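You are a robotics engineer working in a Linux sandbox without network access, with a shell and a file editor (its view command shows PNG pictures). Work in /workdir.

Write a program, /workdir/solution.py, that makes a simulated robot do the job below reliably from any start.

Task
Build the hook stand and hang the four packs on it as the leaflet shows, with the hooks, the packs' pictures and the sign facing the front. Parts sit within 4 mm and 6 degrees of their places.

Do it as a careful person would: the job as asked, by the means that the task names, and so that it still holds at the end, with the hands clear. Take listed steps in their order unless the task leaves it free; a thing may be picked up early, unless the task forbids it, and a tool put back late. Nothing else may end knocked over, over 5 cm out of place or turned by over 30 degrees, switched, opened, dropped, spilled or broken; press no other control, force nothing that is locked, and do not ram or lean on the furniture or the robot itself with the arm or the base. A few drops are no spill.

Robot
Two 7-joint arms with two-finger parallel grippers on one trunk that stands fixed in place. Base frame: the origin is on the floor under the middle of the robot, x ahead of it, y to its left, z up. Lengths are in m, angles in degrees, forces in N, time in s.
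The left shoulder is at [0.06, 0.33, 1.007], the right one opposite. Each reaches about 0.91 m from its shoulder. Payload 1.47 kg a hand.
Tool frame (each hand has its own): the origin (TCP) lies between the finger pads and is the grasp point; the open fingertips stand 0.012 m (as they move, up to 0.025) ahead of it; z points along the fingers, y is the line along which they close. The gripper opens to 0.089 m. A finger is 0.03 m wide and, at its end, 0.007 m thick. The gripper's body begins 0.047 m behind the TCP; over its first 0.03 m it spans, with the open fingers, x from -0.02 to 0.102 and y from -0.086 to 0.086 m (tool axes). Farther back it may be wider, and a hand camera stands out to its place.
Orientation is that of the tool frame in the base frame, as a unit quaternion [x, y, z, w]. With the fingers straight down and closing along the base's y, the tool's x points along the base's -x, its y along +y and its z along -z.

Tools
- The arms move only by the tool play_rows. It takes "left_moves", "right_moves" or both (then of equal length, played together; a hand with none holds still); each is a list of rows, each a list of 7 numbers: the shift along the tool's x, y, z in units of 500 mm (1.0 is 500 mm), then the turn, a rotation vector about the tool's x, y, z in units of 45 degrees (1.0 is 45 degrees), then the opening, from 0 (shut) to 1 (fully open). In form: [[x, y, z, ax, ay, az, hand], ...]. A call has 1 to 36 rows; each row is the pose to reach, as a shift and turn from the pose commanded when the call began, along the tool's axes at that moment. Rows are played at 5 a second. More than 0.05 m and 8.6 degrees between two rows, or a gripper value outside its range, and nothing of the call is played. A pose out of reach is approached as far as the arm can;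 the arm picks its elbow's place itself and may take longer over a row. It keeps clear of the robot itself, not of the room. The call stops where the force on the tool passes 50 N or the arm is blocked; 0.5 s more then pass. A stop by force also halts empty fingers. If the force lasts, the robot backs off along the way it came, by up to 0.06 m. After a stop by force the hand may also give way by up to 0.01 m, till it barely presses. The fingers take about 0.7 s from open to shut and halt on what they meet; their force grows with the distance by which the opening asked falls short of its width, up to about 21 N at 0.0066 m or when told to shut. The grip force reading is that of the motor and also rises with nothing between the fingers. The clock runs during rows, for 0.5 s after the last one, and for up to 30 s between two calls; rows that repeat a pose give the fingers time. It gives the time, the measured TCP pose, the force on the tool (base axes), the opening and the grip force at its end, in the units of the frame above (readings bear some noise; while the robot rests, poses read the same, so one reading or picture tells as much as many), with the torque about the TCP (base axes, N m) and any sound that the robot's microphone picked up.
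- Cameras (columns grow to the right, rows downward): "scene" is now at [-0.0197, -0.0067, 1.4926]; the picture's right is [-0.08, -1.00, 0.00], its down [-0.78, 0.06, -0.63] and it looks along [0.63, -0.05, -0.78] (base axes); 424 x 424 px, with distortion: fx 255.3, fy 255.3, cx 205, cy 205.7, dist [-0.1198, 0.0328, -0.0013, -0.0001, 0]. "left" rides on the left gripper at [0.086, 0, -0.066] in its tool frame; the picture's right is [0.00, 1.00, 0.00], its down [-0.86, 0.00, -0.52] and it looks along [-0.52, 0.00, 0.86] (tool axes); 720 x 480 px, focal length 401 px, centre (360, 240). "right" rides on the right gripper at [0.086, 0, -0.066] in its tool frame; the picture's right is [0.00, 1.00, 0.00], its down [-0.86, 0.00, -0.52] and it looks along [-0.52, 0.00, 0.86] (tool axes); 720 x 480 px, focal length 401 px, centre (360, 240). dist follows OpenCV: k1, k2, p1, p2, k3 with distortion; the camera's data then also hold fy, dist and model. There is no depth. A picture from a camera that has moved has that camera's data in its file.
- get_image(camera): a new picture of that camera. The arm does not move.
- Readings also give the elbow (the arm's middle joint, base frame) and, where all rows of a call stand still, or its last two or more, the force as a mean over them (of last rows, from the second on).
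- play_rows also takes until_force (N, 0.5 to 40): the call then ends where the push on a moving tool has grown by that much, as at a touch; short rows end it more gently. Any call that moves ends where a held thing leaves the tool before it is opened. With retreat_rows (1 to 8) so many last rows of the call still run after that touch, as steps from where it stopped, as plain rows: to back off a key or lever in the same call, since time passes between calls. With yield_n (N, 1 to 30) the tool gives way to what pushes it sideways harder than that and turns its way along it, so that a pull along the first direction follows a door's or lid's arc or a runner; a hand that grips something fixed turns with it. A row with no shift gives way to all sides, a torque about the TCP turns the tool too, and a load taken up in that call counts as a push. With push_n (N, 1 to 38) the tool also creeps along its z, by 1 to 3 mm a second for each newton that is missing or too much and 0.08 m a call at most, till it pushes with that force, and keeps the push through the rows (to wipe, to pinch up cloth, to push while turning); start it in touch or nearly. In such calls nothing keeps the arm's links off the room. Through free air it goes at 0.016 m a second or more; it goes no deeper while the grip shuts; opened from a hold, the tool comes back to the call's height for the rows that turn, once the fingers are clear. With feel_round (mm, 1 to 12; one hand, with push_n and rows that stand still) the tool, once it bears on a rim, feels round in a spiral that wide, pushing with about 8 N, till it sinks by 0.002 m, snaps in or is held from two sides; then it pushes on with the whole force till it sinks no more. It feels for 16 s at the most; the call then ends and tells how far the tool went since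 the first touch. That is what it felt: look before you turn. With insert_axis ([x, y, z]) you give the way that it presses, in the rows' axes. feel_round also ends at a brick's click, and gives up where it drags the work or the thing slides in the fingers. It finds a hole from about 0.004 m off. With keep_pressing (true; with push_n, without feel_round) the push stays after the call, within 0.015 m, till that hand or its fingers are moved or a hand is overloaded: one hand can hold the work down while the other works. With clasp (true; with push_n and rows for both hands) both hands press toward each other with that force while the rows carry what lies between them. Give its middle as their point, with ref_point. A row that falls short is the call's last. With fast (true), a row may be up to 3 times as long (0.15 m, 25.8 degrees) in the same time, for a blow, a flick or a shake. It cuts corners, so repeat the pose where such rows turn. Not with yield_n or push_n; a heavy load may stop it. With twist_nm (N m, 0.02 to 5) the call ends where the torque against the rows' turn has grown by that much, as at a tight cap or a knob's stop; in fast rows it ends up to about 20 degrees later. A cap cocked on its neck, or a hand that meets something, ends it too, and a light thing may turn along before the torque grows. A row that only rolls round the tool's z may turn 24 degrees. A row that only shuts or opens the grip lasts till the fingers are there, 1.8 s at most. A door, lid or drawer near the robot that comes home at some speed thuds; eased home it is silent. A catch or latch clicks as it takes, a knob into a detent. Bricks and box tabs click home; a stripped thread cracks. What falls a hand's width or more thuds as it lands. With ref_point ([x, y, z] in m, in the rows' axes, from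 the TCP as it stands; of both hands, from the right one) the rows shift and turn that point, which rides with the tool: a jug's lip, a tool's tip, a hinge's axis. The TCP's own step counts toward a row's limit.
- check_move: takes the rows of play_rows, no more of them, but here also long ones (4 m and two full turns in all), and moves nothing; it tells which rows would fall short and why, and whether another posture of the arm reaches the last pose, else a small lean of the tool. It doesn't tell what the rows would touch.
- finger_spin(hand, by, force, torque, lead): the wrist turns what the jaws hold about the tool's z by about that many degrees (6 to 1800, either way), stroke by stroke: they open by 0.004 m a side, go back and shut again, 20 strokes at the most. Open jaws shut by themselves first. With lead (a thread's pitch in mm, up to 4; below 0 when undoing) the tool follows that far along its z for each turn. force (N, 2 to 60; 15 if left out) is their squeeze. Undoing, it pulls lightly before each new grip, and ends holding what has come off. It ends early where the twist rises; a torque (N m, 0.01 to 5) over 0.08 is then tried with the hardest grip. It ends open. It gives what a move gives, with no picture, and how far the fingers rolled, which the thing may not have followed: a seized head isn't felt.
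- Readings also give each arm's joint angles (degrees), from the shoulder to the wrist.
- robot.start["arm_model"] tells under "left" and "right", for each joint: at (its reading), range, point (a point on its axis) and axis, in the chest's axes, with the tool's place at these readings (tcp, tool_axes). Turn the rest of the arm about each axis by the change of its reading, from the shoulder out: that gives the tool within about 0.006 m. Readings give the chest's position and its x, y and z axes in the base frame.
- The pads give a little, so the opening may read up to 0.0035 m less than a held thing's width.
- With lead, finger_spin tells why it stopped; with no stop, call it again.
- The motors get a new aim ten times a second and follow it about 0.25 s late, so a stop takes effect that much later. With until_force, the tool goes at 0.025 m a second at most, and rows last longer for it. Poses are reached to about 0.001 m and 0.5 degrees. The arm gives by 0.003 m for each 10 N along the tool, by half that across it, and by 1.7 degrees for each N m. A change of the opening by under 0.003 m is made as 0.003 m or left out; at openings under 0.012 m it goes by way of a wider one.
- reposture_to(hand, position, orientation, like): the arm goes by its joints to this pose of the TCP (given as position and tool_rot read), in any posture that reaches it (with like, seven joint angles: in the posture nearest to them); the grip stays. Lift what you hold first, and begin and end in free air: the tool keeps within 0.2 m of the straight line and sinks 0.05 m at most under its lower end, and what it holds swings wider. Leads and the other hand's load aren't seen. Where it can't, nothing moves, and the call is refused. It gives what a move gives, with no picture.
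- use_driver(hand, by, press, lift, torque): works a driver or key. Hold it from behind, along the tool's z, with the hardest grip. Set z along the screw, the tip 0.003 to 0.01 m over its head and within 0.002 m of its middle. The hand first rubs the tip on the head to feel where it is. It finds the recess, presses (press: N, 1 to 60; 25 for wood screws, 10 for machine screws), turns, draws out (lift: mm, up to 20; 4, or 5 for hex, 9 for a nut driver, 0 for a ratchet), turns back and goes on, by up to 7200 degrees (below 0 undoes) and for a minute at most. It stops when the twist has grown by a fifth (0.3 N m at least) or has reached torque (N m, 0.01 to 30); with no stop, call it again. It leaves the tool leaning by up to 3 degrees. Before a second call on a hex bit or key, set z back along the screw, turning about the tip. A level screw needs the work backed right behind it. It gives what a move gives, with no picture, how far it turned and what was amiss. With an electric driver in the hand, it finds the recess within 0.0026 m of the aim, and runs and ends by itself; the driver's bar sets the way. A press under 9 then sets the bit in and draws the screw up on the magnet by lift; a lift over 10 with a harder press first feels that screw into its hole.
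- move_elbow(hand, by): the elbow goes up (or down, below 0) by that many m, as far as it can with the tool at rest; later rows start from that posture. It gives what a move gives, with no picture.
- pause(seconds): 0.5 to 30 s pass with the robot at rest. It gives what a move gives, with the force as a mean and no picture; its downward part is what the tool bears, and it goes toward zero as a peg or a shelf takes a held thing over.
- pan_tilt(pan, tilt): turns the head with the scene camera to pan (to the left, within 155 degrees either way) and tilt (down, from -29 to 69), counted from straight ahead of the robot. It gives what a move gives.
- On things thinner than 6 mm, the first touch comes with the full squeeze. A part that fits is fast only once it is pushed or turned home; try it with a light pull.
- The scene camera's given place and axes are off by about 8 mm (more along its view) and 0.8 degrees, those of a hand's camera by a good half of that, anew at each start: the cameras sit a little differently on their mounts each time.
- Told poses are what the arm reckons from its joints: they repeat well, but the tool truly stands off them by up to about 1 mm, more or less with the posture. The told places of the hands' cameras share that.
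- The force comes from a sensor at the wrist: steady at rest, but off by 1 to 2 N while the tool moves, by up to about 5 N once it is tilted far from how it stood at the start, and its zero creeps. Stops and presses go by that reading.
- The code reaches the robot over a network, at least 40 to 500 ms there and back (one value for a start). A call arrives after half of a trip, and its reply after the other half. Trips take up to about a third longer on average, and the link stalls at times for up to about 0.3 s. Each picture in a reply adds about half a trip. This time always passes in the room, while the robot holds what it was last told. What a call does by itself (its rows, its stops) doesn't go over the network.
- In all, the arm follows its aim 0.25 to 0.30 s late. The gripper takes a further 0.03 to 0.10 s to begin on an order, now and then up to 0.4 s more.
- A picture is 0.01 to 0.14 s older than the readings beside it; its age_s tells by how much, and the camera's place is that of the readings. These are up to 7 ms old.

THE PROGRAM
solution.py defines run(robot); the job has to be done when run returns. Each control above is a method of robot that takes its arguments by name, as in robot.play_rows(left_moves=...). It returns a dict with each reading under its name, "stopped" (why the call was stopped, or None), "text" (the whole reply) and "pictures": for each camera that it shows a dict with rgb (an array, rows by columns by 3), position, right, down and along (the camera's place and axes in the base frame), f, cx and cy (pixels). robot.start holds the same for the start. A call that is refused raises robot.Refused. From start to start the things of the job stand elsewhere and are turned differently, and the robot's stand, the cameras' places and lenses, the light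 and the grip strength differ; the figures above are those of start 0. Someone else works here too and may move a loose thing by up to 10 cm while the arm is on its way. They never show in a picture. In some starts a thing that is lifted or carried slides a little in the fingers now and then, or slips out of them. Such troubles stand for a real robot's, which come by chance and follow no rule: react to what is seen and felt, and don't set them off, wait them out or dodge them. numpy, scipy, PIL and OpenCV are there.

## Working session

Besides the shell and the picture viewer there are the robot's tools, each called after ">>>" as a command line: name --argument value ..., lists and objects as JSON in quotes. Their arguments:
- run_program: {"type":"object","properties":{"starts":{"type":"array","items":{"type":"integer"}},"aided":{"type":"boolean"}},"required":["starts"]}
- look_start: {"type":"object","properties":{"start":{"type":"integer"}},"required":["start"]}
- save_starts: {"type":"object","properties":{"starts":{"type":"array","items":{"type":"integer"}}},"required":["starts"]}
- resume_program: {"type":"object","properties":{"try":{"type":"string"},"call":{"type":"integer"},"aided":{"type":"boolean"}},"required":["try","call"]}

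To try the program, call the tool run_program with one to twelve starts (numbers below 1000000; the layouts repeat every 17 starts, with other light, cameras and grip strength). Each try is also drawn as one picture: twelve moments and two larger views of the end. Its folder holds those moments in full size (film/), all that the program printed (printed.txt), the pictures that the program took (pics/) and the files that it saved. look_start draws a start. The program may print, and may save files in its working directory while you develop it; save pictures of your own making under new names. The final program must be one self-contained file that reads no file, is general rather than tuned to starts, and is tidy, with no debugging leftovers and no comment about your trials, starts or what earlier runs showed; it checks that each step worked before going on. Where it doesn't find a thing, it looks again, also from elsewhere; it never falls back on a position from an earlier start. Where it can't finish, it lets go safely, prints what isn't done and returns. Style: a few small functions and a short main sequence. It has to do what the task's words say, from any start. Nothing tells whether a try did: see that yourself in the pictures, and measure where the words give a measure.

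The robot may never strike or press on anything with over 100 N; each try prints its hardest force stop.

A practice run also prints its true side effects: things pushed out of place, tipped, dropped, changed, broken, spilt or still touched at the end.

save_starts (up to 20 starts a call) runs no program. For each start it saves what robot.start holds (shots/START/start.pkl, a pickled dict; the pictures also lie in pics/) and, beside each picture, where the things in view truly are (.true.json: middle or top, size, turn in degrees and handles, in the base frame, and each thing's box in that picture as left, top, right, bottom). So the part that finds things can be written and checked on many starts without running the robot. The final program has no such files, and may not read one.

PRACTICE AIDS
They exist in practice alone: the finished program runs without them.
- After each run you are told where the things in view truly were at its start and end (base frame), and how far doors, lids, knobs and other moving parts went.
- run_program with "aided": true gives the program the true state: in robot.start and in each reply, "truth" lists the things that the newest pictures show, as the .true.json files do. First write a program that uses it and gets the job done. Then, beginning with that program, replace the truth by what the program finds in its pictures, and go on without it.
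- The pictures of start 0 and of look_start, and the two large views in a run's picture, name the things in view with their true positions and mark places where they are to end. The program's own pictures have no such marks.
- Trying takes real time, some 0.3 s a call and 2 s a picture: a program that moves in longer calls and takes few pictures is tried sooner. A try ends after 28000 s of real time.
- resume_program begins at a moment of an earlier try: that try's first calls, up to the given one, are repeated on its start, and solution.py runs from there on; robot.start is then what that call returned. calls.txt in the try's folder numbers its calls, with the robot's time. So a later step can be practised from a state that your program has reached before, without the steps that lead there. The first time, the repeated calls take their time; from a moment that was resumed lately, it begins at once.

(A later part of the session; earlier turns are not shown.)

```bash
cd /workdir && cat src/1*.py src/2*.py src/3*.py | head -700
```

```text
"""Builds the hook stand and hangs the four packs in the leaflet's order.

Every thing has a box model. Its pose is found by fitting the model's edges to the hand cameras'
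pictures, and the same models keep the arms clear of the table, the shelf and the other things.
Poses are 4x4 matrices in metres; models are written in millimetres, with their front toward -y.
"""
from collections import namedtuple
from functools import cached_property, lru_cache, partial
from itertools import chain, islice, permutations, product, repeat
from operator import itemgetter

import cv2
import numpy as np
from numpy.linalg import inv, norm
from scipy.spatial import cKDTree
from scipy.spatial.transform import Rotation

MM = 0.001
TABLE = 0.74
OPEN = 0.0888
DOWN = np.array([0, 0, -1.0])
# Ranges of hue, saturation and value, with the table taken as a grey of value 1.
COLOURS = dict(pale=(-35, 325, 0, 0.25, 0.3, 9), dark=(-35, 325, 0, 0.6, 0, 0.75), red=(-35, 14, 0.3, 1, 0.15, 9),
               wood=(16, 42, 0.28, 1, 0.2, 9), yellow=(35, 85, 0.3, 1, 0.2, 9), green=(100, 170, 0.28, 1, 0.15, 9),
               teal=(175, 225, 0.3, 1, 0.2, 9), purple=(235, 310, 0.28, 1, 0.15, 9), mirror=(-35, 325, 0, 1, 0, 9))
PACKS = ('red', 'yellow', 'green', 'purple')

# tool: the tool's pose in the part's frame. entry: the same before the jaws shut and set a loose part square.
Grasp = namedtuple('Grasp', 'tool entry width cost is_square')


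class Trouble(Exception):
    """A step did not work, but may when it is tried again."""


class Lost(Exception):
    """A thing is nowhere to be seen."""


# ---------------------------------------------------------------- geometry

def pose(rotation=np.eye(3), place=(0, 0, 0)):
    result = np.eye(4)
    result[:3, :3], result[:3, 3] = rotation, place
    return result


def shift(x=0.0, y=0.0, z=0.0):
    return pose(place=(x, y, z))


def turn(axis, degrees):
    return pose(cv2.Rodrigues(np.radians(degrees) * np.eye(3)['xyz'.index(axis)])[0])


def apply(frame, points):
    return points @ frame[:3, :3].T + frame[:3, 3]


def rotvec(rotation):
    return Rotation.from_matrix(rotation[:3, :3]).as_rotvec()


def apart(a, b):
    """The distance (m) and the angle (degrees) between two poses."""
    return norm(a[:3, 3] - b[:3, 3]), np.degrees(norm(rotvec(a[:3, :3].T @ b[:3, :3])))


def box_distance(boxes, points):
    """For each point, how far it is outside the nearest box (below 0 inside)."""
    low, high = boxes.T[..., None]
    along = np.ascontiguousarray(points.T)[:, None]
    return np.maximum(low - along, along - high).max(0).min(0)


def hidden(boxes, points, eye):
    """Which points the boxes hide from the eye."""
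    length = norm(points - eye, axis=1)
    rays = np.ascontiguousarray((points - eye).T) / length + 1e-12
    a, b = (boxes.T - eye[:, None])[..., None] / rays[:, None]
    enter, leave = np.minimum(a, b).max(0), np.maximum(a, b).min(0)
    return (np.minimum(leave, length) - np.maximum(enter, 0) > 0.2 * MM).any(0)


# ---------------------------------------------------------------- models

def as_boxes(rows):
    return np.array(rows, float).reshape(-1, 3, 2) * MM


def tube(x, y, outer, inner, low, high):
    return [(x - outer, x - inner, y - outer, y + outer, low, high),
            (x + inner, x + outer, y - outer, y + outer, low, high),
            (x - inner, x + inner, y - outer, y - inner, low, high),
            (x - inner, x + inner, y + inner, y + outer, low, high)]


def outline(*corners):
    return [(a, b, 0) for a, b in zip(corners, corners[1:] + corners[:1])]


def patch(colour, xs, ys, zs, normal=(0, 0, 0)):
    return [(*point, *normal, list(COLOURS).index(colour)) for point in product(xs, ys, zs)]


def line_samples(a, b, radius=0.0, count=None):
    """Rows of point, direction and (for the side of a round rod) signed radius."""
    count = count or int(np.clip(norm(b - a) / (2 * MM), 1, 30))
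    points = np.linspace(a, b, count + 2)[1:-1]
    return np.c_[points, np.tile([*(b - a) / norm(b - a), radius], (count, 1))]


def box_edges(boxes, count):
    """Samples of the edges of a union of boxes, without its flat seams."""
    for box, axis, ends in product(boxes, range(3), product((0, 1), repeat=2)):
        across = [(axis + 1) % 3, (axis + 2) % 3]
        a, b = box[:, 0].copy(), box[:, 1].copy()
        a[across] = b[across] = box[across, ends]
        rows = line_samples(a, b, count=count)
        filled = sum(box_distance(boxes, rows[:, :3] + np.array(side) @ np.eye(3)[across]) < 0
                     for side in product((-0.3 * MM, 0.3 * MM), repeat=2))
        yield rows[filled % 2 == 1]


def box_skin(box, spacing):
    axes = [np.linspace(low, high, int((high - low) / spacing) + 2) for low, high in box]
    points = np.stack(np.meshgrid(*axes), -1).reshape(-1, 3)
    return points[box_distance(box[None], points) > -1e-6]


def fingertip(width):
    """How far the fingertips stand ahead of the TCP; they swing on links of 55 mm."""
    return np.sqrt(0.055 ** 2 - (width / 2 - 0.009) ** 2) - 0.030


@lru_cache(maxsize=None)
def hand_boxes(width):
    """The fingers, the gripper's body and, last, the camera, in the tool frame."""
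    inner, tip = width / 2 / MM, fingertip(width) / MM
    finger = [(-15, 15, inner, inner + 7, tip - 10, tip),
              (-15, 15, inner, inner + 12.5, tip - 40, tip - 10),
              (-15, 15, inner, inner + 25, tip - 52, tip - 40),
              (-15, 15, min(inner, 38), min(inner + 50, 87), -90, tip - 52)]
    mirrored = [(x0, x1, -y1, -y0, z0, z1) for x0, x1, y0, y1, z0, z1 in finger]
    return as_boxes([*finger, *mirrored, (-29, 29, -54, 54, -90, -47), (-38, 38, -54, 54, -190, -90),
                     (-60, -33, -20, 20, -123, -80), (35, 85, -8, 8, -128, -85), (72, 112, -17, 17, -100, -61)])


def grasps_round(skin, point, axis, width, past, cost=0):
    """Grasps that close along the axis at the point, from all directions in which the hand clears the skin."""
    closing = {'x': turn('z', 90), 'y': np.eye(4), 'z': turn('x', 90), 'across rod': turn('x', 84.7)}[axis]
    back = shift(z=past * MM - fingertip(width * MM))
    for angle, flip in product(range(0, 360, 10), (0, 180)):
        tool = shift(*np.array(point) * MM) @ closing @ turn('y', angle) @ turn('z', flip)
        local = apply(inv(tool @ back), skin)
        pinched = local[(abs(local[:, 0]) < 0.012) & (abs(local[:, 1]) > (width / 2 - 1) * MM)]
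        bite = fingertip(width * MM) - pinched[:, 2].min(initial=1)
        if bite > 0.005 and box_distance(hand_boxes(width * MM), local).min() > -0.5 * MM:
            for skew in (0, 8, -8, 16, -16):
                yield Grasp(tool @ back, tool @ turn('x', skew) @ back, width * MM,
                            cost + 0.1 * abs(skew) + 150 * max(0.012 - bite, 0), not skew)


class Shape:
    """boxes: its body. bulk: more of it, with no edges to fit. lines: printed or round edges.

    spots: points of known colour, each seen from the side of its normal; the first leads searches.
    grips: (point between the pads, closing axis, width, how far the fingertips pass that point, cost).
    rests: the ways in which it can lie on the table, as turns about y and then x, the proper one first.
    tips: such turns from which it tips into a handier rest when it is let go just above the table.
    twins: how many turns about its z leave it the same. squeeze: how far under its width the jaws are sent.
    """

    def __init__(self, boxes=(), bulk=(), lines=(), spots=(), grips=(), rests=((0, 0),), tips=(), twins=1,
                 spacing=5, per_edge=None, squeeze=OPEN, hangs=False):
        self.squeeze, self.hangs = squeeze, hangs
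        self.boxes = as_boxes([*boxes, *bulk])
        self.opaque = as_boxes(boxes)
        drawn = [line_samples(np.array(a) * MM, np.array(b) * MM, r * MM) for a, b, r in lines]
        self.edges = np.vstack([*box_edges(self.opaque, per_edge), *drawn])
        self.spots = np.array(spots, float).reshape(-1, 7) * ([MM] * 3 + [1] * 4)
        self.skin = np.vstack([box_skin(box, spacing * MM) for box in self.boxes] or [self.edges[:, :3]])
        self.middle = (self.skin.min(0) + self.skin.max(0)) / 2
        self.size = norm(np.ptp(self.skin, axis=0))
        self.is_long = self.size > 0.15
        self.rests = [self.resting(*turns) for turns in rests]
        self.stops = self.rests + [shift(z=0.008) @ self.resting(*turns) for turns in tips]
        self.grasps = [grasp for grip in grips for grasp in grasps_round(self.skin, *grip)]
        self.twins = [turn('z', 360 * k / twins) for k in range(twins)]

    def resting(self, y, x):
        turned = turn('x', x) @ turn('y', y)
        return shift(z=TABLE - apply(turned, self.skin)[:, 2].min()) @ turned


def low_grips(point, axis, width):
    """Grips for a thing that has fallen over, where the table keeps slanted fingers from going far."""
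    return [(point, axis, width, past, 1.5 - past / 10) for past in (8, 3, -2, -7)]


def pack_shape(colour):
    hole = [line for y in (-0.7, 0.7) for line in outline(
        *((5 * np.cos(a), y, 85 + 5 * np.sin(a)) for a in np.radians(range(-20, 201, 10))))[:-1]]
    return Shape([(-19.8, 19.8, -12, 12, 0, 70), (-19.8, 19.8, -0.7, 0.7, 70, 97)], lines=hole,
                 spots=patch(colour, [0, -13, 13], [0], [73]) + patch(colour, [-13, 13], [0], [88])
                 + patch(colour, [-20], [0], [15, 45], (-1, 0, 0))
                 + patch(colour, [20], [0], [15, 45], (1, 0, 0))
                 + patch(colour, [-15, 15], [-12], [5, 21, 50], (0, -1, 0))
                 + patch('pale', [-13, 13], [12], [28, 45, 62], (0, 1, 0)),
                 grips=[((0, 0, 72), 'x', 40, 14), *low_grips((0, 0, 55), 'x', 40), *low_grips((0, 0, 55), 'y', 24),
                        ((0, 0, 72), 'y', 24, 14, 2), ((0, 0, 10), 'x', 40, 2, 2), ((0, 0, 10), 'y', 24, 2, 2)],
                 rests=[(0, 0), (0, 90), (0, -90), (90, 0), (-90, 0)], squeeze=0.003, hangs=True)


def on_leaflet(right, up):
    """A point of the leaning sheet, from its middle."""
    return right, 0.47 * up - 20, 274 + 0.883 * up


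def leaflet_frame(left, right, low, high):
    return outline(*(on_leaflet(*at) for at in ((left, low), (right, low), (right, high), (left, high))))


def leaflet_patch(colour, rights, ups):
    return [row for at in product(rights, ups) for row in patch(colour, *zip(on_leaflet(*at)))]


SEATS = (-99, -33, 33, 99)
RIBS = (21, -21, 45, -45, 87, -87, 111, -111)
ROD = np.array([(0, -7.5, -17.2), (0, -68, -11.6)])
BASE = Shape([(-155, 155, -64.8, 64.8, 0, 7.4), (-60, 60, -64.8, -61, 7.4, 12.5),
              *tube(-135, 30, 12.2, 9.5, 7.4, 50), *tube(135, 30, 12.2, 9.5, 7.4, 50)],
             lines=outline((-60, -55, 7.6), (60, -55, 7.6), (60, -27, 7.6), (-60, -27, 7.6)),
             spots=patch('yellow', [0, -30, 30, -55, 55], [-31], [8])
             + patch('teal', [-140, -85, 85, 140], [-50, 0, 50], [8]) + patch('teal', [-40, 0, 40], [35], [8]),
             grips=[((x, 30, 40), axis, 25, 12) for x in (135, -135) for axis in 'xy'])
BOARD = Shape([(-100, 100, -100, 100, 0, 11.7), (-95, 95, -19, -11, 11.7, 50),
               *tube(-45, 60, 17, 9.8, 11.7, 37), *tube(45, 60, 17, 9.8, 11.7, 37)],
              spots=patch('wood', [0, -48, 48, -92, 92], [-88, -50, 20], [12])
              + patch('wood', [-85, 0, 85], [88], [12]))
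POST = Shape([(-7.8, 7.8, -7.8, 7.8, 0, 159.5), (-4.8, 4.8, -4.8, 4.8, 159.5, 202)],
             spots=patch('mirror', [0], [0], [160]), twins=4, per_edge=12,
             grips=[grip for axis in 'xy'
                    for grip in (((0, 0, 186), axis, 10, 18), *low_grips((0, 0, 135), axis, 15.6))],
             rests=[(0, 0), (0, 90)])
BAR = Shape([(-125.5, 125.5, -4, 4, 1, 21), *tube(-135, 0, 9.5, 5.4, 0, 22), *tube(135, 0, 9.5, 5.4, 0, 22),
             *((x - 1.5, x + 1.5, -4, 4, 21, 25.4) for x in RIBS)],
            spots=patch('yellow', RIBS, [0], [23.5]) + patch('dark', [-135, -99, -66, 0, 66, 99, 135], [0], [16]),
            grips=[*(((x, 0, 13), 'y', 8, 8, abs(x) / 150) for x in (0, 66, -66, 105, -105)),
                   *(((x, 0, 11), 'z', 20, 7, 1 + abs(x) / 150) for x in (0, 66, -66))],
            rests=[(0, 0), (0, 90)], twins=2)
SIGN = Shape([(-125.4, 125.4, -2, 2, 8.3, 58), *tube(-135, 0, 9.6, 5.4, 0, 28), *tube(135, 0, 9.6, 5.4, 0, 28)],
             spots=patch('yellow', [135, -135], [7.5, -7.5], [26])
             + patch('yellow', [-118, -50, 0, 50, 118], [-1.7], [52], (0, -1, 0))
             + patch('pale', [-100, -50, 0, 50, 100], [1.7], [30], (0, 1, 0)),
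             grips=[*(((x, 0, 42), 'y', 4, 18, abs(x) / 150) for x in (0, 55, -55, 100, -100)),
                    *(((x, 0, 14), 'z', 28, past, 1) for x in (143, -143) for past in (3.5, 0))],
             rests=[(0, 0), (0, 90), (0, -90), (0, 104), (0, -104)])
HOOK = Shape([(-9, 9, -7.3, 7.3, 0, 2.8), (-9, 9, -7.3, -4.5, -20, 0), (-9, 9, 4.5, 7.3, -20, 0)],
             bulk=[(-2, 2, y - 5, y + 5, z - 2, z + 2) for _, y, z in np.linspace(*ROD, 13)[1::2]],
             lines=[(*ROD, 2), (*ROD, -2)], spots=patch('mirror', [0], [0], [-5]),
             grips=[((0, 0, -4), 'y', 15, 7),
                    *(((x, 0, z), 'y', 15, 0, 0.7) for x in (-6.5, 0, 6.5) for z in (-4, -10, -15)),
                    *(((0, y, z), 'x', 18, 0, 0.7) for y in (-8, -2, 4) for z in (-4, -9, -14)),
                    *(((x, 0, -8.6), 'z', 22.8, 0, 1.2) for x in (-5, 0, 5)),
                    *(((0, -48, -13.5), axis, 4.3, past, 2)
                      for axis in ('x', 'across rod') for past in (4, 0, -4, -8))],
             rests=[(0, 6), (90, 6), (-90, 6), (180, 11), (0, -90)],
             tips=[(30, 6), (-30, 6), (130, 0), (-130, 0), (0, -55)])
# How a hook leans within its play on a rail, and how it is cocked if one end lands on a rib.
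SAG = turn('x', 2.5)
PERCHES = [shift(x * MM, 0, 2.6 * MM) @ turn('y', -x - 12 * np.sign(x)) for x in range(-10, 11, 2) if x]
LEAFLET = Shape(bulk=[(-320, 320, -130, 110, 115, 145), (-900, 900, 95, 110, 0, 700),
                      *((-215, 215, -105 + 18 * k, -65 + 18 * k, 140 + 33 * k, 175 + 33 * k) for k in range(8))],
                lines=leaflet_frame(-210, 210, -148.5, 148.5) + leaflet_frame(106, 199, -104, -65)
                + leaflet_frame(0, 102, -141, 119),
                spots=leaflet_patch('dark', (152, 115, 190), (-98, -69))
                + leaflet_patch('pale', (115, 190), (-122, -47)),
                spacing=18)
PADS = Shape(lines=[line for y in (-44.4, 44.4)
                    for line in (((-11, y, 10), (11, y, 10), 0), ((-14, y, 7), (-14, y, -14), 0))])


class Part:
    """A thing of the job. Its pose is in the frame of the hand that holds it, of its support or of the robot."""

    def __init__(self, name, shape, where=None, holder=None):
        self.name, self.shape, self.pose, self.holder = name, shape, where, holder
        self.support = self.grasp = None

    @property
    def frame(self):
        return self.holder.tool if self.holder else self.support.pose if self.support else np.eye(4)
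< truncated lines 294-408 >
...      points = apply(frame, spots[:, :3])
        toward = -(spots[:, 3:6] @ frame[:3, :3].T * points).sum(1) / norm(points, axis=1)
        seen = self.visible(points, [other for other in blockers if other is not part])
        seen &= (toward > 0.2) | ~spots[:, 3:6].any(1)
        return points[seen], spots[seen, 6].astype(int)

    def unexplained(self, known):
        """Which pixels are near a strong edge that is none of the known parts'."""
        edges = cv2.Canny(np.uint8(self.image), 30, 60, L2gradient=True)
        for part in known:
            for box in part.shape.boxes:
                corners = apply(self.carrier(part) @ part.pose, np.array(list(product(*box))))
                if corners[:, 2].min() > 0.02:
                    cv2.polylines(edges, [np.int32(self.pixels(corners[ROUND_A_BOX]))], False, 0, 7)
        return cv2.blur(edges, (21, 21)) > 8

    def edge_offsets(self, points, normals, radius):
        """How many pixels along its normal each point is from an edge of the picture (nan: none)."""
        steps = np.arange(-radius - 1, radius + 1.1, 0.5)
        lines = self.pixels(points)[:, None] + normals[:, None] * steps[:, None]
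        tangents = normals[:, None, ::-1] * (1, -1)
        a, b, c = (cv2.remap(self.image, np.float32(lines + tangents * k), None, cv2.INTER_CUBIC,
                             borderMode=cv2.BORDER_REPLICATE) for k in (-1.5, 0, 1.5))
        profile = (a + b + c) / 3
        slope = norm(profile[:, 2:] - profile[:, :-2], axis=2)
        before, at, after = slope[:, :-2], slope[:, 1:-1], slope[:, 2:]
        peaks = (at > before) & (at >= after) & (at > 3.5) & (at > norm(c - a, axis=2)[:, 2:-2] / 2)
        offsets = steps[2:-2] + (after - before) / np.maximum(8 * at - 4 * (before + after), 1e-6)
        merit = peaks * np.minimum(at, 4 * radius) * np.exp(-(steps[2:-2] / radius) ** 2)
        return np.where(peaks.any(1), offsets[np.arange(len(points)), merit.argmax(1)], np.nan)


def edge_equations(part, view, radius):
    """The edges' offsets, and how they change as the part and as the camera shift and turn."""
    points, normals = view.model_edges(part, view.parts)
    offsets = view.edge_offsets(points, normals, radius) if len(points) else np.zeros(0)
    found = np.isfinite(offsets)
    points, normals, depth = points[found], normals[found], points[found, 2:]
    slope = np.c_[normals, -(normals * points[:, :2] / depth).sum(1)] * view.focal / depth
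    carrier = view.carrier(part)
    lever = points - apply(carrier, pivot(part))
    by_part = np.c_[slope @ carrier[:3, :3], np.cross(lever, slope) @ carrier[:3, :3]]
    return offsets[found], by_part, -np.c_[slope, np.cross(points, slope)]


def pivot(part):
    return np.array([0, 0, 0.01]) if part.holder else part.pose[:3, 3]


def nudge(step, about=np.zeros(3)):
    return shift(*(about + step[:3])) @ pose(cv2.Rodrigues(step[3:])[0]) @ shift(*-about)


def fit(slack, views, radii=NEAR):
    """Moves the keys of slack (parts, and arms or views for their cameras) till models and pictures agree."""
    slots = {key: slice(6 * k, 6 * k + 6) for k, key in enumerate(slack)}
    scale = np.concatenate(list(slack.values()))
    moved = np.zeros(len(scale))
    for radius in radii:
        blocks = []
        for part, view in product((key for key in slack if isinstance(key, Part)), views):
            if part.shape is PADS and part.holder is not view.arm:
                continue
            offsets, by_part, by_camera = edge_equations(part, view, radius)
            block = np.zeros((len(offsets), len(scale) + 1))
            block[:, slots[part]], block[:, -1] = by_part, offsets
            for owner in slots.keys() & ({view.arm} if part.holder is view.arm else {view.arm, view}):
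                block[:, slots[owner]] = by_camera
            blocks.append(block)
        slopes, offsets = np.vstack(blocks)[:, :-1] * scale, np.vstack(blocks)[:, -1]
        step = np.zeros(len(scale))
        for tolerance in radius * np.geomspace(1, 0.25, 6):
            weights = (1 + ((offsets - slopes @ step) / tolerance) ** 2) ** -2 / (radius / 2) ** 2
            step = np.linalg.solve(slopes.T * weights @ slopes + np.eye(len(scale)),
                                   slopes.T @ (weights * offsets) - moved)
        moved += step
        for key, slot in slots.items():
            if isinstance(key, Part):
                key.pose = nudge((step * scale)[slot], pivot(key)) @ key.pose
            else:
                key.mount = key.mount @ nudge((step * scale)[slot])


def edge_hits(part, view):
    """For each of the part's edge points in sight, whether the picture has an edge there."""
    points, normals = view.model_edges(part, view.parts)
    if not len(points):
        return []
    return list(abs(view.edge_offsets(points, normals, 2.5)) < np.maximum(1.3, 0.5 * MM * view.focal / points[:, 2]))


def agreement(part, views, share=0.0):
    """From 0 to 1, how well the pictures bear out at least that share of the part's edges, and its colours.

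    Colours do not count in the shade of a hand that holds the part.
    """
    edges, spots = [hit for view in views for hit in edge_hits(part, view)], []
    for view in () if part.holder else views:
        points, colours = view.model_spots(part, view.parts)
        spots.extend(view.colours[(colours, *view.lookup(points)[:2])])
    return sum(edges) / max(len(edges), share * len(part.shape.edges), 25) * (sum(spots) + 2) / (len(spots) + 2)


def aligned(view, known):
    """The view, with its camera's pose corrected by the known parts."""
    fit({view: SWAYING, **dict.fromkeys(known, FIXED)}, [view], MEDIUM)
    return view


def others(part, view):
    return [other for other in view.parts if other is not part and other.pose is not None]


def is_possible(part, where, view):
    """Whether the part, at that pose, is outside all other things."""
    edges = apply(where, part.shape.edges[:, :3])
    return all(box_distance(other.shape.boxes, apply(inv(other.world), edges)).min() > -2.5 * MM
               for other in others(part, view))


def best_fit(part, views, slack, starts, share=0.0):
    """Fits the part from each of the poses, the likeliest first, and keeps the best; gives its agreement."""
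    best = 0, part.pose
    for part.pose in starts:
        fit({part: slack}, views, MEDIUM)
        score = agreement(part, views, share)
        if score > best[0] + 0.02 and (slack is not FALLEN or is_possible(part, part.pose, views[0])):
            best = score, part.pose
    part.pose = best[1]
    return best[0]


def lead_places(part, view, mask, height, wanted):
    """Wanted places at that height where the part's leading spot may be, in tiles of 10 cm."""
    rays = np.c_[(np.c_[columns, rows] - view.centre) / view.focal, np.ones(len(rows))] @ view.camera[:3, :3].T
    rays = rays[rays[:, 2] < -0.05]
    places = view.camera[:2, 3] + rays[:, :2] * (height - view.camera[2, 3]) / rays[:, 2:]
    cells = np.unique(np.rint(places / 0.004) @ (1, 1j)) * 0.004
    places = np.c_[cells.real, cells.imag, np.full(len(cells), height)]
    places = places[wanted(places)]
    places = places[view.visible(apply(inv(view.camera), places + (0, 0, 0.012)), others(part, view))]
    tiles = np.rint(places[:, :2] / 0.1) @ (1, 1j)
    return [places[tiles == tile] for tile in np.unique(tiles)]


def best_place(part, view, turned, places):
    """Of the places for the leading spot, the one where the part, so turned, looks most likely."""
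    part.pose = shift(*(places.mean(0) - apply(turned, part.shape.spots[0, :3]))) @ turned
    points, normals = view.model_edges(part, [part], 1 + len(part.shape.edges) // 150)
    spots, colours = view.model_spots(part, [])
    if len(points) < 20:
        return 0, part.pose
    moves = ((places - places.mean(0)) @ view.camera[:3, :3])[:, None]
    rows, columns, inside = view.lookup(spots + moves)
    colour = ((view.colours[colours, rows, columns] & inside).sum(1) + 1) / (len(spots) + 1)
    facing = np.rint(np.arctan2(normals[:, 1], normals[:, 0]) * 8 / np.pi).astype(int) % 8
    rows, columns, inside = view.lookup(points + moves)
    miss = view.edge_distance[facing, rows, columns] * points[:, 2] / view.focal
    score = colour * (inside * np.maximum(1 - miss / 0.008, 0)).mean(1)
    return score.max(), shift(*(places[score.argmax()] - places.mean(0))) @ part.pose


def around(middle, reach):
    return lambda places: (abs(places[:, :2] - middle[:2]) < reach).all(1)


def likely_poses(part, view, rests, wanted, swing):
    """Scores and poses of the part at the table's height, the best first; those beside a better one count less."""
    shape, guesses = part.shape, []
    mask = view.colours[int(shape.spots[0, 6])] & (len(rests) == 1 or view.unexplained(others(part, view)))
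    for rest in rests:
        step = np.clip(0.8 / norm(np.ptp(apply(rest, shape.edges[:, :3])[:, :2], axis=0)), 4, 12)
        for places in lead_places(part, view, mask, apply(rest, shape.spots[0, :3])[2], wanted):
            tile = [best_place(part, view, turn('z', yaw) @ rest, places) for yaw in np.arange(-swing, swing, step)]
            guesses += [(score * 0.96 ** rank, where) for rank, (score, where) in enumerate(best_first(tile))]
    return best_first(guesses)


def best_first(guesses):
    return sorted(guesses, key=itemgetter(0), reverse=True)


def raised(part, views, score, where):
    """A guess, moved up the last picture's line of sight till it is possible and the first picture bears it out."""
    spot = apply(where, part.shape.spots[0, :3])
    sight = views[-1].camera[:3, 3] - spot
    lifts = np.outer(np.arange(0, 0.045, 0.002), sight / sight[2])
    too_low = [k for k in range(0, len(lifts), 2) if not is_possible(part, shift(*lifts[k]) @ where, views[0])]
    lifts = lifts[max(too_low, default=0):]
    second, where = best_place(part, views[0], where, spot + lifts[:None if len(views) > 1 else 3])
    return score * second, where


def search(part, views, rests, wanted, swing=180):
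    """Puts the part at the wanted place where it agrees best with the pictures; gives the agreement.

    rests are the ways in which it may lie; each is tried in the last picture at all headings within swing degrees.
    With several rests it is taken for a fallen thing, which may lie on another.
    """
    if len(rests) > 1:
        guesses = [raised(part, views, *guess) for guess in likely_poses(part, views[-1], rests, wanted, swing)[:40]]
        guesses, slack, share = best_first(guesses)[:24], FALLEN, 0.33 * len(views)
    else:
        guesses = likely_poses(part, views[-1], rests, wanted, min(swing, 180 / len(part.shape.twins)))
        guesses, slack, share = guesses[:10], ON_TABLE, 0.33
    poses = [where for _, where in guesses]
    return best_fit(part, views, slack, poses + [where @ turn('z', 180) for where in poses[:2]], share)


# ---------------------------------------------------------------- moving

STAND_OFF = 0.055
HOPELESS = 7


def aimed(place, yaw, pitch=0):
    """A tool pose. At yaw 0 the camera is on the robot's side; pitch swings the fingers away from it."""
    return shift(*place) @ turn('z', yaw) @ turn('y', 180 - pitch)


def lean(tools):
    """0 for fingers that point straight down, 2 for level ones."""
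    return 2 * (1 + tools[..., 2, 2])


def between(start, end, step):
    """Poses on the straight way to end, about step apart."""
    length, angle = apart(start, end)
    move = inv(start) @ end
    shares = np.linspace(0, 1, min(int(max(length / step, angle / 6)) + 2, 37))[1:]
    return [start @ nudge(share * np.r_[move[:3, 3], rotvec(move)]) for share in shares]


def play(goals, **options):
    """Takes each arm through its list of tool poses; tells whether nothing stopped them."""
    robot = next(iter(goals)).robot
    reply = robot.play_rows(**{f'{arm.side}_moves': arm.rows(poses) for arm, poses in goals.items()}, **options)
    for arm, poses in goals.items():
        arm.read(reply)
        length, angle = apart(arm.tool, poses[-1])
        arm.aim = arm.tool if reply['stopped'] or length > 0.002 or angle > 1 else poses[-1]
    return not reply['stopped']


class Arm:
    def __init__(self, robot, side):
        self.robot, self.side, self.opening, self.weight = robot, side, OPEN, 0.0
        self.outward = 1 if side == 'left' else -1
        self.rest = aimed((0.3, 0.55 * self.outward, 1.1), 180)
        start = self.read(robot.start)
        model, chest = start['arm_model'][side], pose(np.transpose(start['chest axes']), start['chest position'])
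        self.first_joints, self.aim = np.radians(model['at']), self.tool
        self.first_tool = chest @ pose(Rotation.from_matrix(np.transpose(model['tool_axes'])).as_matrix(), model['tcp'])
        self.points, self.axes = apply(chest, np.array(model['point'])), model['axis'] @ chest[:3, :3].T
        self.axes /= norm(self.axes, axis=1, keepdims=True)
        self.low, self.high = np.radians(model['range']).T + [[0.1], [-0.1]]
        self.low[3] = np.radians(30)
        self.told_mount = self.mount = inv(self.tool) @ camera_pose(start['pictures'][side])

    def read(self, reply):
        own = {key[len(self.side) + 1:]: value for key, value in reply.items() if key.startswith(self.side)}
        self.tool = pose(Rotation.from_quat(own['tool_rot']).as_matrix(), own['position'])
        self.joints, self.width = np.radians(own['joint angles']), own['grip_width']
        return reply

    def is_at(self, goal):
        return np.less(apart(self.tool, goal), (0.005, 2)).all()

    def forward(self, joints):
        """The tool's pose, and a point and the axis of each joint."""
        rotation, place = np.eye(3), np.zeros(3)
        points, axes = np.empty((7, 3)), np.empty((7, 3))
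        for k, angle in enumerate(joints - self.first_joints):
            points[k], axes[k] = rotation @ self.points[k] + place, rotation @ self.axes[k]
            rotation = rotation @ cv2.Rodrigues(self.axes[k] * angle)[0]
            place = points[k] - rotation @ self.points[k]
        return pose(rotation, place) @ self.first_tool, points, axes

    def upright(self, goal):
        """Rough joint angles for a tool pose, with the elbow up."""
        joints = np.radians([0.0, 0, 0, 90, 0, 70, 0])
        wrists = np.array([apply(goal, np.array([0, 0, -0.25])), self.forward(joints)[1][4]]) - self.points[0]
        joints[0] = -np.diff(np.arctan2(wrists[:, 1], wrists[:, 0]))[0] * self.axes[0, 2]
        tool, _, axes = self.forward(joints)
        rest = inv(tool) @ goal
        joints[6] = np.arctan2(rest[1, 0] - rest[0, 1], rest[0, 0] + rest[1, 1]) * (axes[6] @ tool[:3, 2])
        return joints

    def solve(self, goal, joints=None):
        """Joint angles for a tool pose, away from their limits; None if it is out of reach."""
        if norm(apply(goal, np.array([0, 0, -0.25])) - self.points[0]) > 0.72:
            return None
```

```bash
cd /workdir && sed -n 290,315p src/1*.py; sed -n 1,100p src/2*.py; sed -n 75,151p src/3*.py
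```

```text
    @property
    def frame(self):
        return self.holder.tool if self.holder else self.support.pose if self.support else np.eye(4)

    @property
    def world(self):
        return self.frame @ self.pose

    @property
    def middle(self):
        return apply(self.world, self.shape.middle)

    @property
    def freed(self):
        """Its pose once it is taken off what bears it."""
        return self.world @ shift(0, -0.06, 0.006) if self.support and self.shape.hangs else shift(z=0.05) @ self.world

    def settle(self, where, support=None):
        self.holder, self.support = None, support
        self.pose = inv(self.frame) @ where

    def misfit(self, where):
        """How far its middle is from where it would be at that pose (m), and how far it is turned (degrees)."""
        return (norm(self.middle - apply(where, self.shape.middle)),
                min(apart(self.world, where @ twin)[1] for twin in self.shape.twins))


# ---------------------------------------------------------------- seeing

# How far a fit expects a pose to be off: shifts (m), then turns (rad), in the axes that carry it.
ON_TABLE = (0.01, 0.01, 0.0003, 0.001, 0.001, 0.1)
SEATED = (0.001, 0.001, 0.0004, 0.01, 0.01, 0.02)
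FALLEN = (0.005, 0.005, 0.002, 0.05, 0.05, 0.1)
UNMOVED = (0.001, 0.001, 0.0002, 0.0005, 0.0005, 0.002)
GRIPPED = (0.0002, 0.0001, 0.0002, 0.002, 0.002, 0.002)
SLID = (0.0006, 0.0002, 0.001, 0.003, 0.02, 0.003)
FIXED = (1e-6,) * 6
MOUNTED = (0.006,) * 3 + (0.012,) * 3
SWAYING = (0.001,) * 3 + (0.003,) * 3
# Within how many pixels the rounds of a fit look for edges.
NEAR, MEDIUM, FAR = (6, 4, 3, 2.5), (8, 5, 3, 2.5), (16, 10, 6, 4, 3)
ROUND_A_BOX = [0, 1, 3, 2, 0, 4, 5, 1, 5, 7, 3, 7, 6, 2, 6, 4]


def camera_pose(picture):
    axes = np.array([picture['right'], picture['down'], picture['along']]).T
    return pose(Rotation.from_matrix(axes).as_matrix(), picture['position'])


class View:
    """One picture of a hand's camera, with the parts that may hide each other in it."""

    def __init__(self, arm, picture, parts):
        self.arm, self.parts, self.width = arm, parts, arm.width
        self.tool, self.mount = camera_pose(picture) @ inv(arm.told_mount), np.eye(4)
        self.focal, self.centre = picture['f'], np.array([picture['cx'], picture['cy']]) - 0.5
        self.image = cv2.GaussianBlur(np.float32(picture['rgb']), (0, 0), 0.7)

    @property
    def camera(self):
        return self.tool @ self.arm.mount @ self.mount

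    @cached_property
    def colours(self):
        """For each of the COLOURS, which pixels may be of it."""
        hsv = cv2.cvtColor(self.image / self.arm.grey, cv2.COLOR_RGB2HSV)
        hsv[..., 0] = (hsv[..., 0] + 35) % 360 - 35
        return np.array([cv2.inRange(hsv, ranges[::2], ranges[1::2]) > 0 for ranges in COLOURS.values()])

    @cached_property
    def edge_distance(self):
        """For eight directions, each pixel's distance to an edge that faces that way."""
        dx, dy = cv2.Sobel(self.image, -1, 1, 0), cv2.Sobel(self.image, -1, 0, 1)
        facing = np.arctan2(2 * (dx * dy).sum(2), (dx * dx - dy * dy).sum(2)) / 2
        edges = cv2.Canny(np.uint8(self.image), 14, 28, L2gradient=True) > 0
        return np.array([cv2.distanceTransform(np.uint8(~edges | (abs(np.sin(facing - k * np.pi / 8)) > 0.35)),
                                               cv2.DIST_L2, 3) for k in range(8)])

    def carrier(self, part):
        """From the frame that the part's pose is given in to the camera's."""
        return inv(self.arm.mount) if part.holder is self.arm else inv(self.camera) @ part.frame

    def pixels(self, points):
        return points[..., :2] / np.maximum(points[..., 2:], 1e-3) * self.focal + self.centre

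    def lookup(self, points):
        """The rows and columns of points in the camera's frame, and which are in the picture."""
        exact = np.rint(self.pixels(points)).astype(int)
        inside = np.clip(exact, 3, np.array(self.image.shape[1::-1]) - 4)
        return inside[..., 1], inside[..., 0], (inside == exact).all(-1)

    def visible(self, points, blockers):
        """Which points are in the picture and, if any blockers are given, not behind them or the fingers."""
        seen = self.lookup(points)[2]
        solids = [(part.shape.opaque, inv(self.carrier(part) @ part.pose))
                  for part in blockers if part.pose is not None]
        solids += [(hand_boxes(part.holder.width), inv(self.carrier(part)))
                   for part in blockers if part.holder not in (None, self.arm)]
        if blockers:
            solids.append((hand_boxes(self.width + 0.002)[:9] + np.array([-0.5, 0.5]) * MM, self.arm.mount))
        for boxes, frame in solids:
            seen[seen] = ~hidden(boxes, apply(frame, points[seen]), frame[:3, 3])
        return seen

    def model_edges(self, part, blockers, every=1):
        """The part's edge points in sight, in the camera's frame, and their normals in the picture."""
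        frame, edges = self.carrier(part) @ part.pose, part.shape.edges[::every]
        points = apply(frame, edges[:, :3])
        side = np.cross(points, edges[:, 3:6] @ frame[:3, :3].T)
        length = norm(side, axis=1, keepdims=True) + 1e-12
        points = points + edges[:, 6:] * side / length
        seen = self.visible(points, [] if part.shape is PADS else blockers)
        seen &= length[:, 0] > 0.2 * norm(points, axis=1)
        return points[seen], side[seen, :2] / norm(side[seen, :2], axis=1, keepdims=True)

    def model_spots(self, part, blockers):
        frame, spots = self.carrier(part) @ part.pose, part.shape.spots
        points = apply(frame, spots[:, :3])
        toward = -(spots[:, 3:6] @ frame[:3, :3].T * points).sum(1) / norm(points, axis=1)
        seen = self.visible(points, [other for other in blockers if other is not part])
        seen &= (toward > 0.2) | ~spots[:, 3:6].any(1)
        return points[seen], spots[seen, 6].astype(int)

    def unexplained(self, known):
        """Which pixels are near a strong edge that is none of the known parts'."""
        wrists = np.array([apply(goal, np.array([0, 0, -0.25])), self.forward(joints)[1][4]]) - self.points[0]
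        joints[0] = -np.diff(np.arctan2(wrists[:, 1], wrists[:, 0]))[0] * self.axes[0, 2]
        tool, _, axes = self.forward(joints)
        rest = inv(tool) @ goal
        joints[6] = np.arctan2(rest[1, 0] - rest[0, 1], rest[0, 0] + rest[1, 1]) * (axes[6] @ tool[:3, 2])
        return joints

    def solve(self, goal, joints=None):
        """Joint angles for a tool pose, away from their limits; None if it is out of reach."""
        if norm(apply(goal, np.array([0, 0, -0.25])) - self.points[0]) > 0.72:
            return None
        joints = self.upright(goal) if joints is None else joints
        for step in range(40):
            tool, points, axes = self.forward(joints)
            miss = np.r_[goal[:3, 3] - tool[:3, 3], 0.3 * cv2.Rodrigues(goal[:3, :3] @ tool[:3, :3].T)[0].ravel()]
            if step > 12 and norm(miss) < 0.3 * MM:
                return joints
            slopes = np.c_[np.cross(axes, tool[:3, 3] - points), 0.3 * axes]
            pull = (np.clip(joints, self.low + 0.2, self.high - 0.2) - joints) * (np.arange(7) != 3)
            weights = 25.0 * (pull != 0)
            pull[2], weights[2] = -joints[2], 1
            weights *= 1e-3 if step < 12 else 1e-5
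            damping = np.diag(weights + 1e-5 + 0.3 * miss @ miss)
            change = np.linalg.solve(slopes @ slopes.T + damping, slopes @ miss + weights * pull)
            joints = np.clip(joints + change, self.low, self.high)
        return None

    def strain(self, tools):
        """How awkward tool poses are: leaning, stretched out, or with the wrist rolled near its stop."""
        reach = tools[..., :3, 3] - 0.25 * tools[..., :3, 2] - self.points[0]
        rolled = -(tools[..., :2, 0] * reach[..., :2]).sum(-1) / norm(reach[..., :2], axis=-1)
        stretch = np.interp(norm(reach, axis=-1), (0.15, 0.3, 0.62, 0.68, 0.7, 0.72), (1, 0, 0, 0.3, 0.8, HOPELESS))
        return lean(tools) + stretch + 2 * np.maximum(rolled - 0.8, 0)

    def swing(self, joints, splits=3):
        """Goes to a posture by the joints, in shorter swings if the robot refuses the whole one."""
        goal = self.forward(joints)[0]
        try:
            reply = self.read(self.robot.reposture_to(
                hand=self.side, position=goal[:3, 3].tolist(), like=np.degrees(joints).tolist(),
                orientation=Rotation.from_matrix(goal[:3, :3]).as_quat().tolist()))
        except self.robot.Refused as refusal:
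            if not splits:
                raise Trouble(f'the {self.side} arm does not get there: {refusal}') from refusal
            for posture in ((self.joints + joints) / 2, joints):
                self.swing(posture, splits - 1)
            return
        self.aim = self.tool if reply['stopped'] else goal
        if reply['stopped']:
            raise Trouble(f'the {self.side} arm was {reply["stopped"]}')

    def rows(self, goals):
        moves = [inv(self.aim) @ goal for goal in goals]
        return np.array([[*move[:3, 3] / 0.5, *np.degrees(rotvec(move)) / 45, self.opening / OPEN]
                         for move in moves]).tolist()

    def slide(self, goal, step=0.015, **options):
        """Goes to a tool pose along a straight line; tells whether nothing stopped it."""
        return play({self: between(self.aim, goal, step)}, **options)

    def back_off(self):
        self.slide(self.aim @ shift(z=-STAND_OFF))

    def grip(self, opening):
        self.opening = float(np.clip(opening, 0, OPEN))
        play({self: [self.aim] * 3})

    def weigh(self):
        """Comes to rest; gives how much more the hand bears than at the last rest (N)."""
        before, self.weight = self.weight, -self.read(self.robot.pause(seconds=0.5))[f'{self.side}_wrist_force'][2]
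        return self.weight - before

    def look(self, parts):
        self.weigh()
        view = View(self, self.robot.get_image(camera=self.side)['pictures'][self.side], parts)
        self.tool = view.tool
        return view
```

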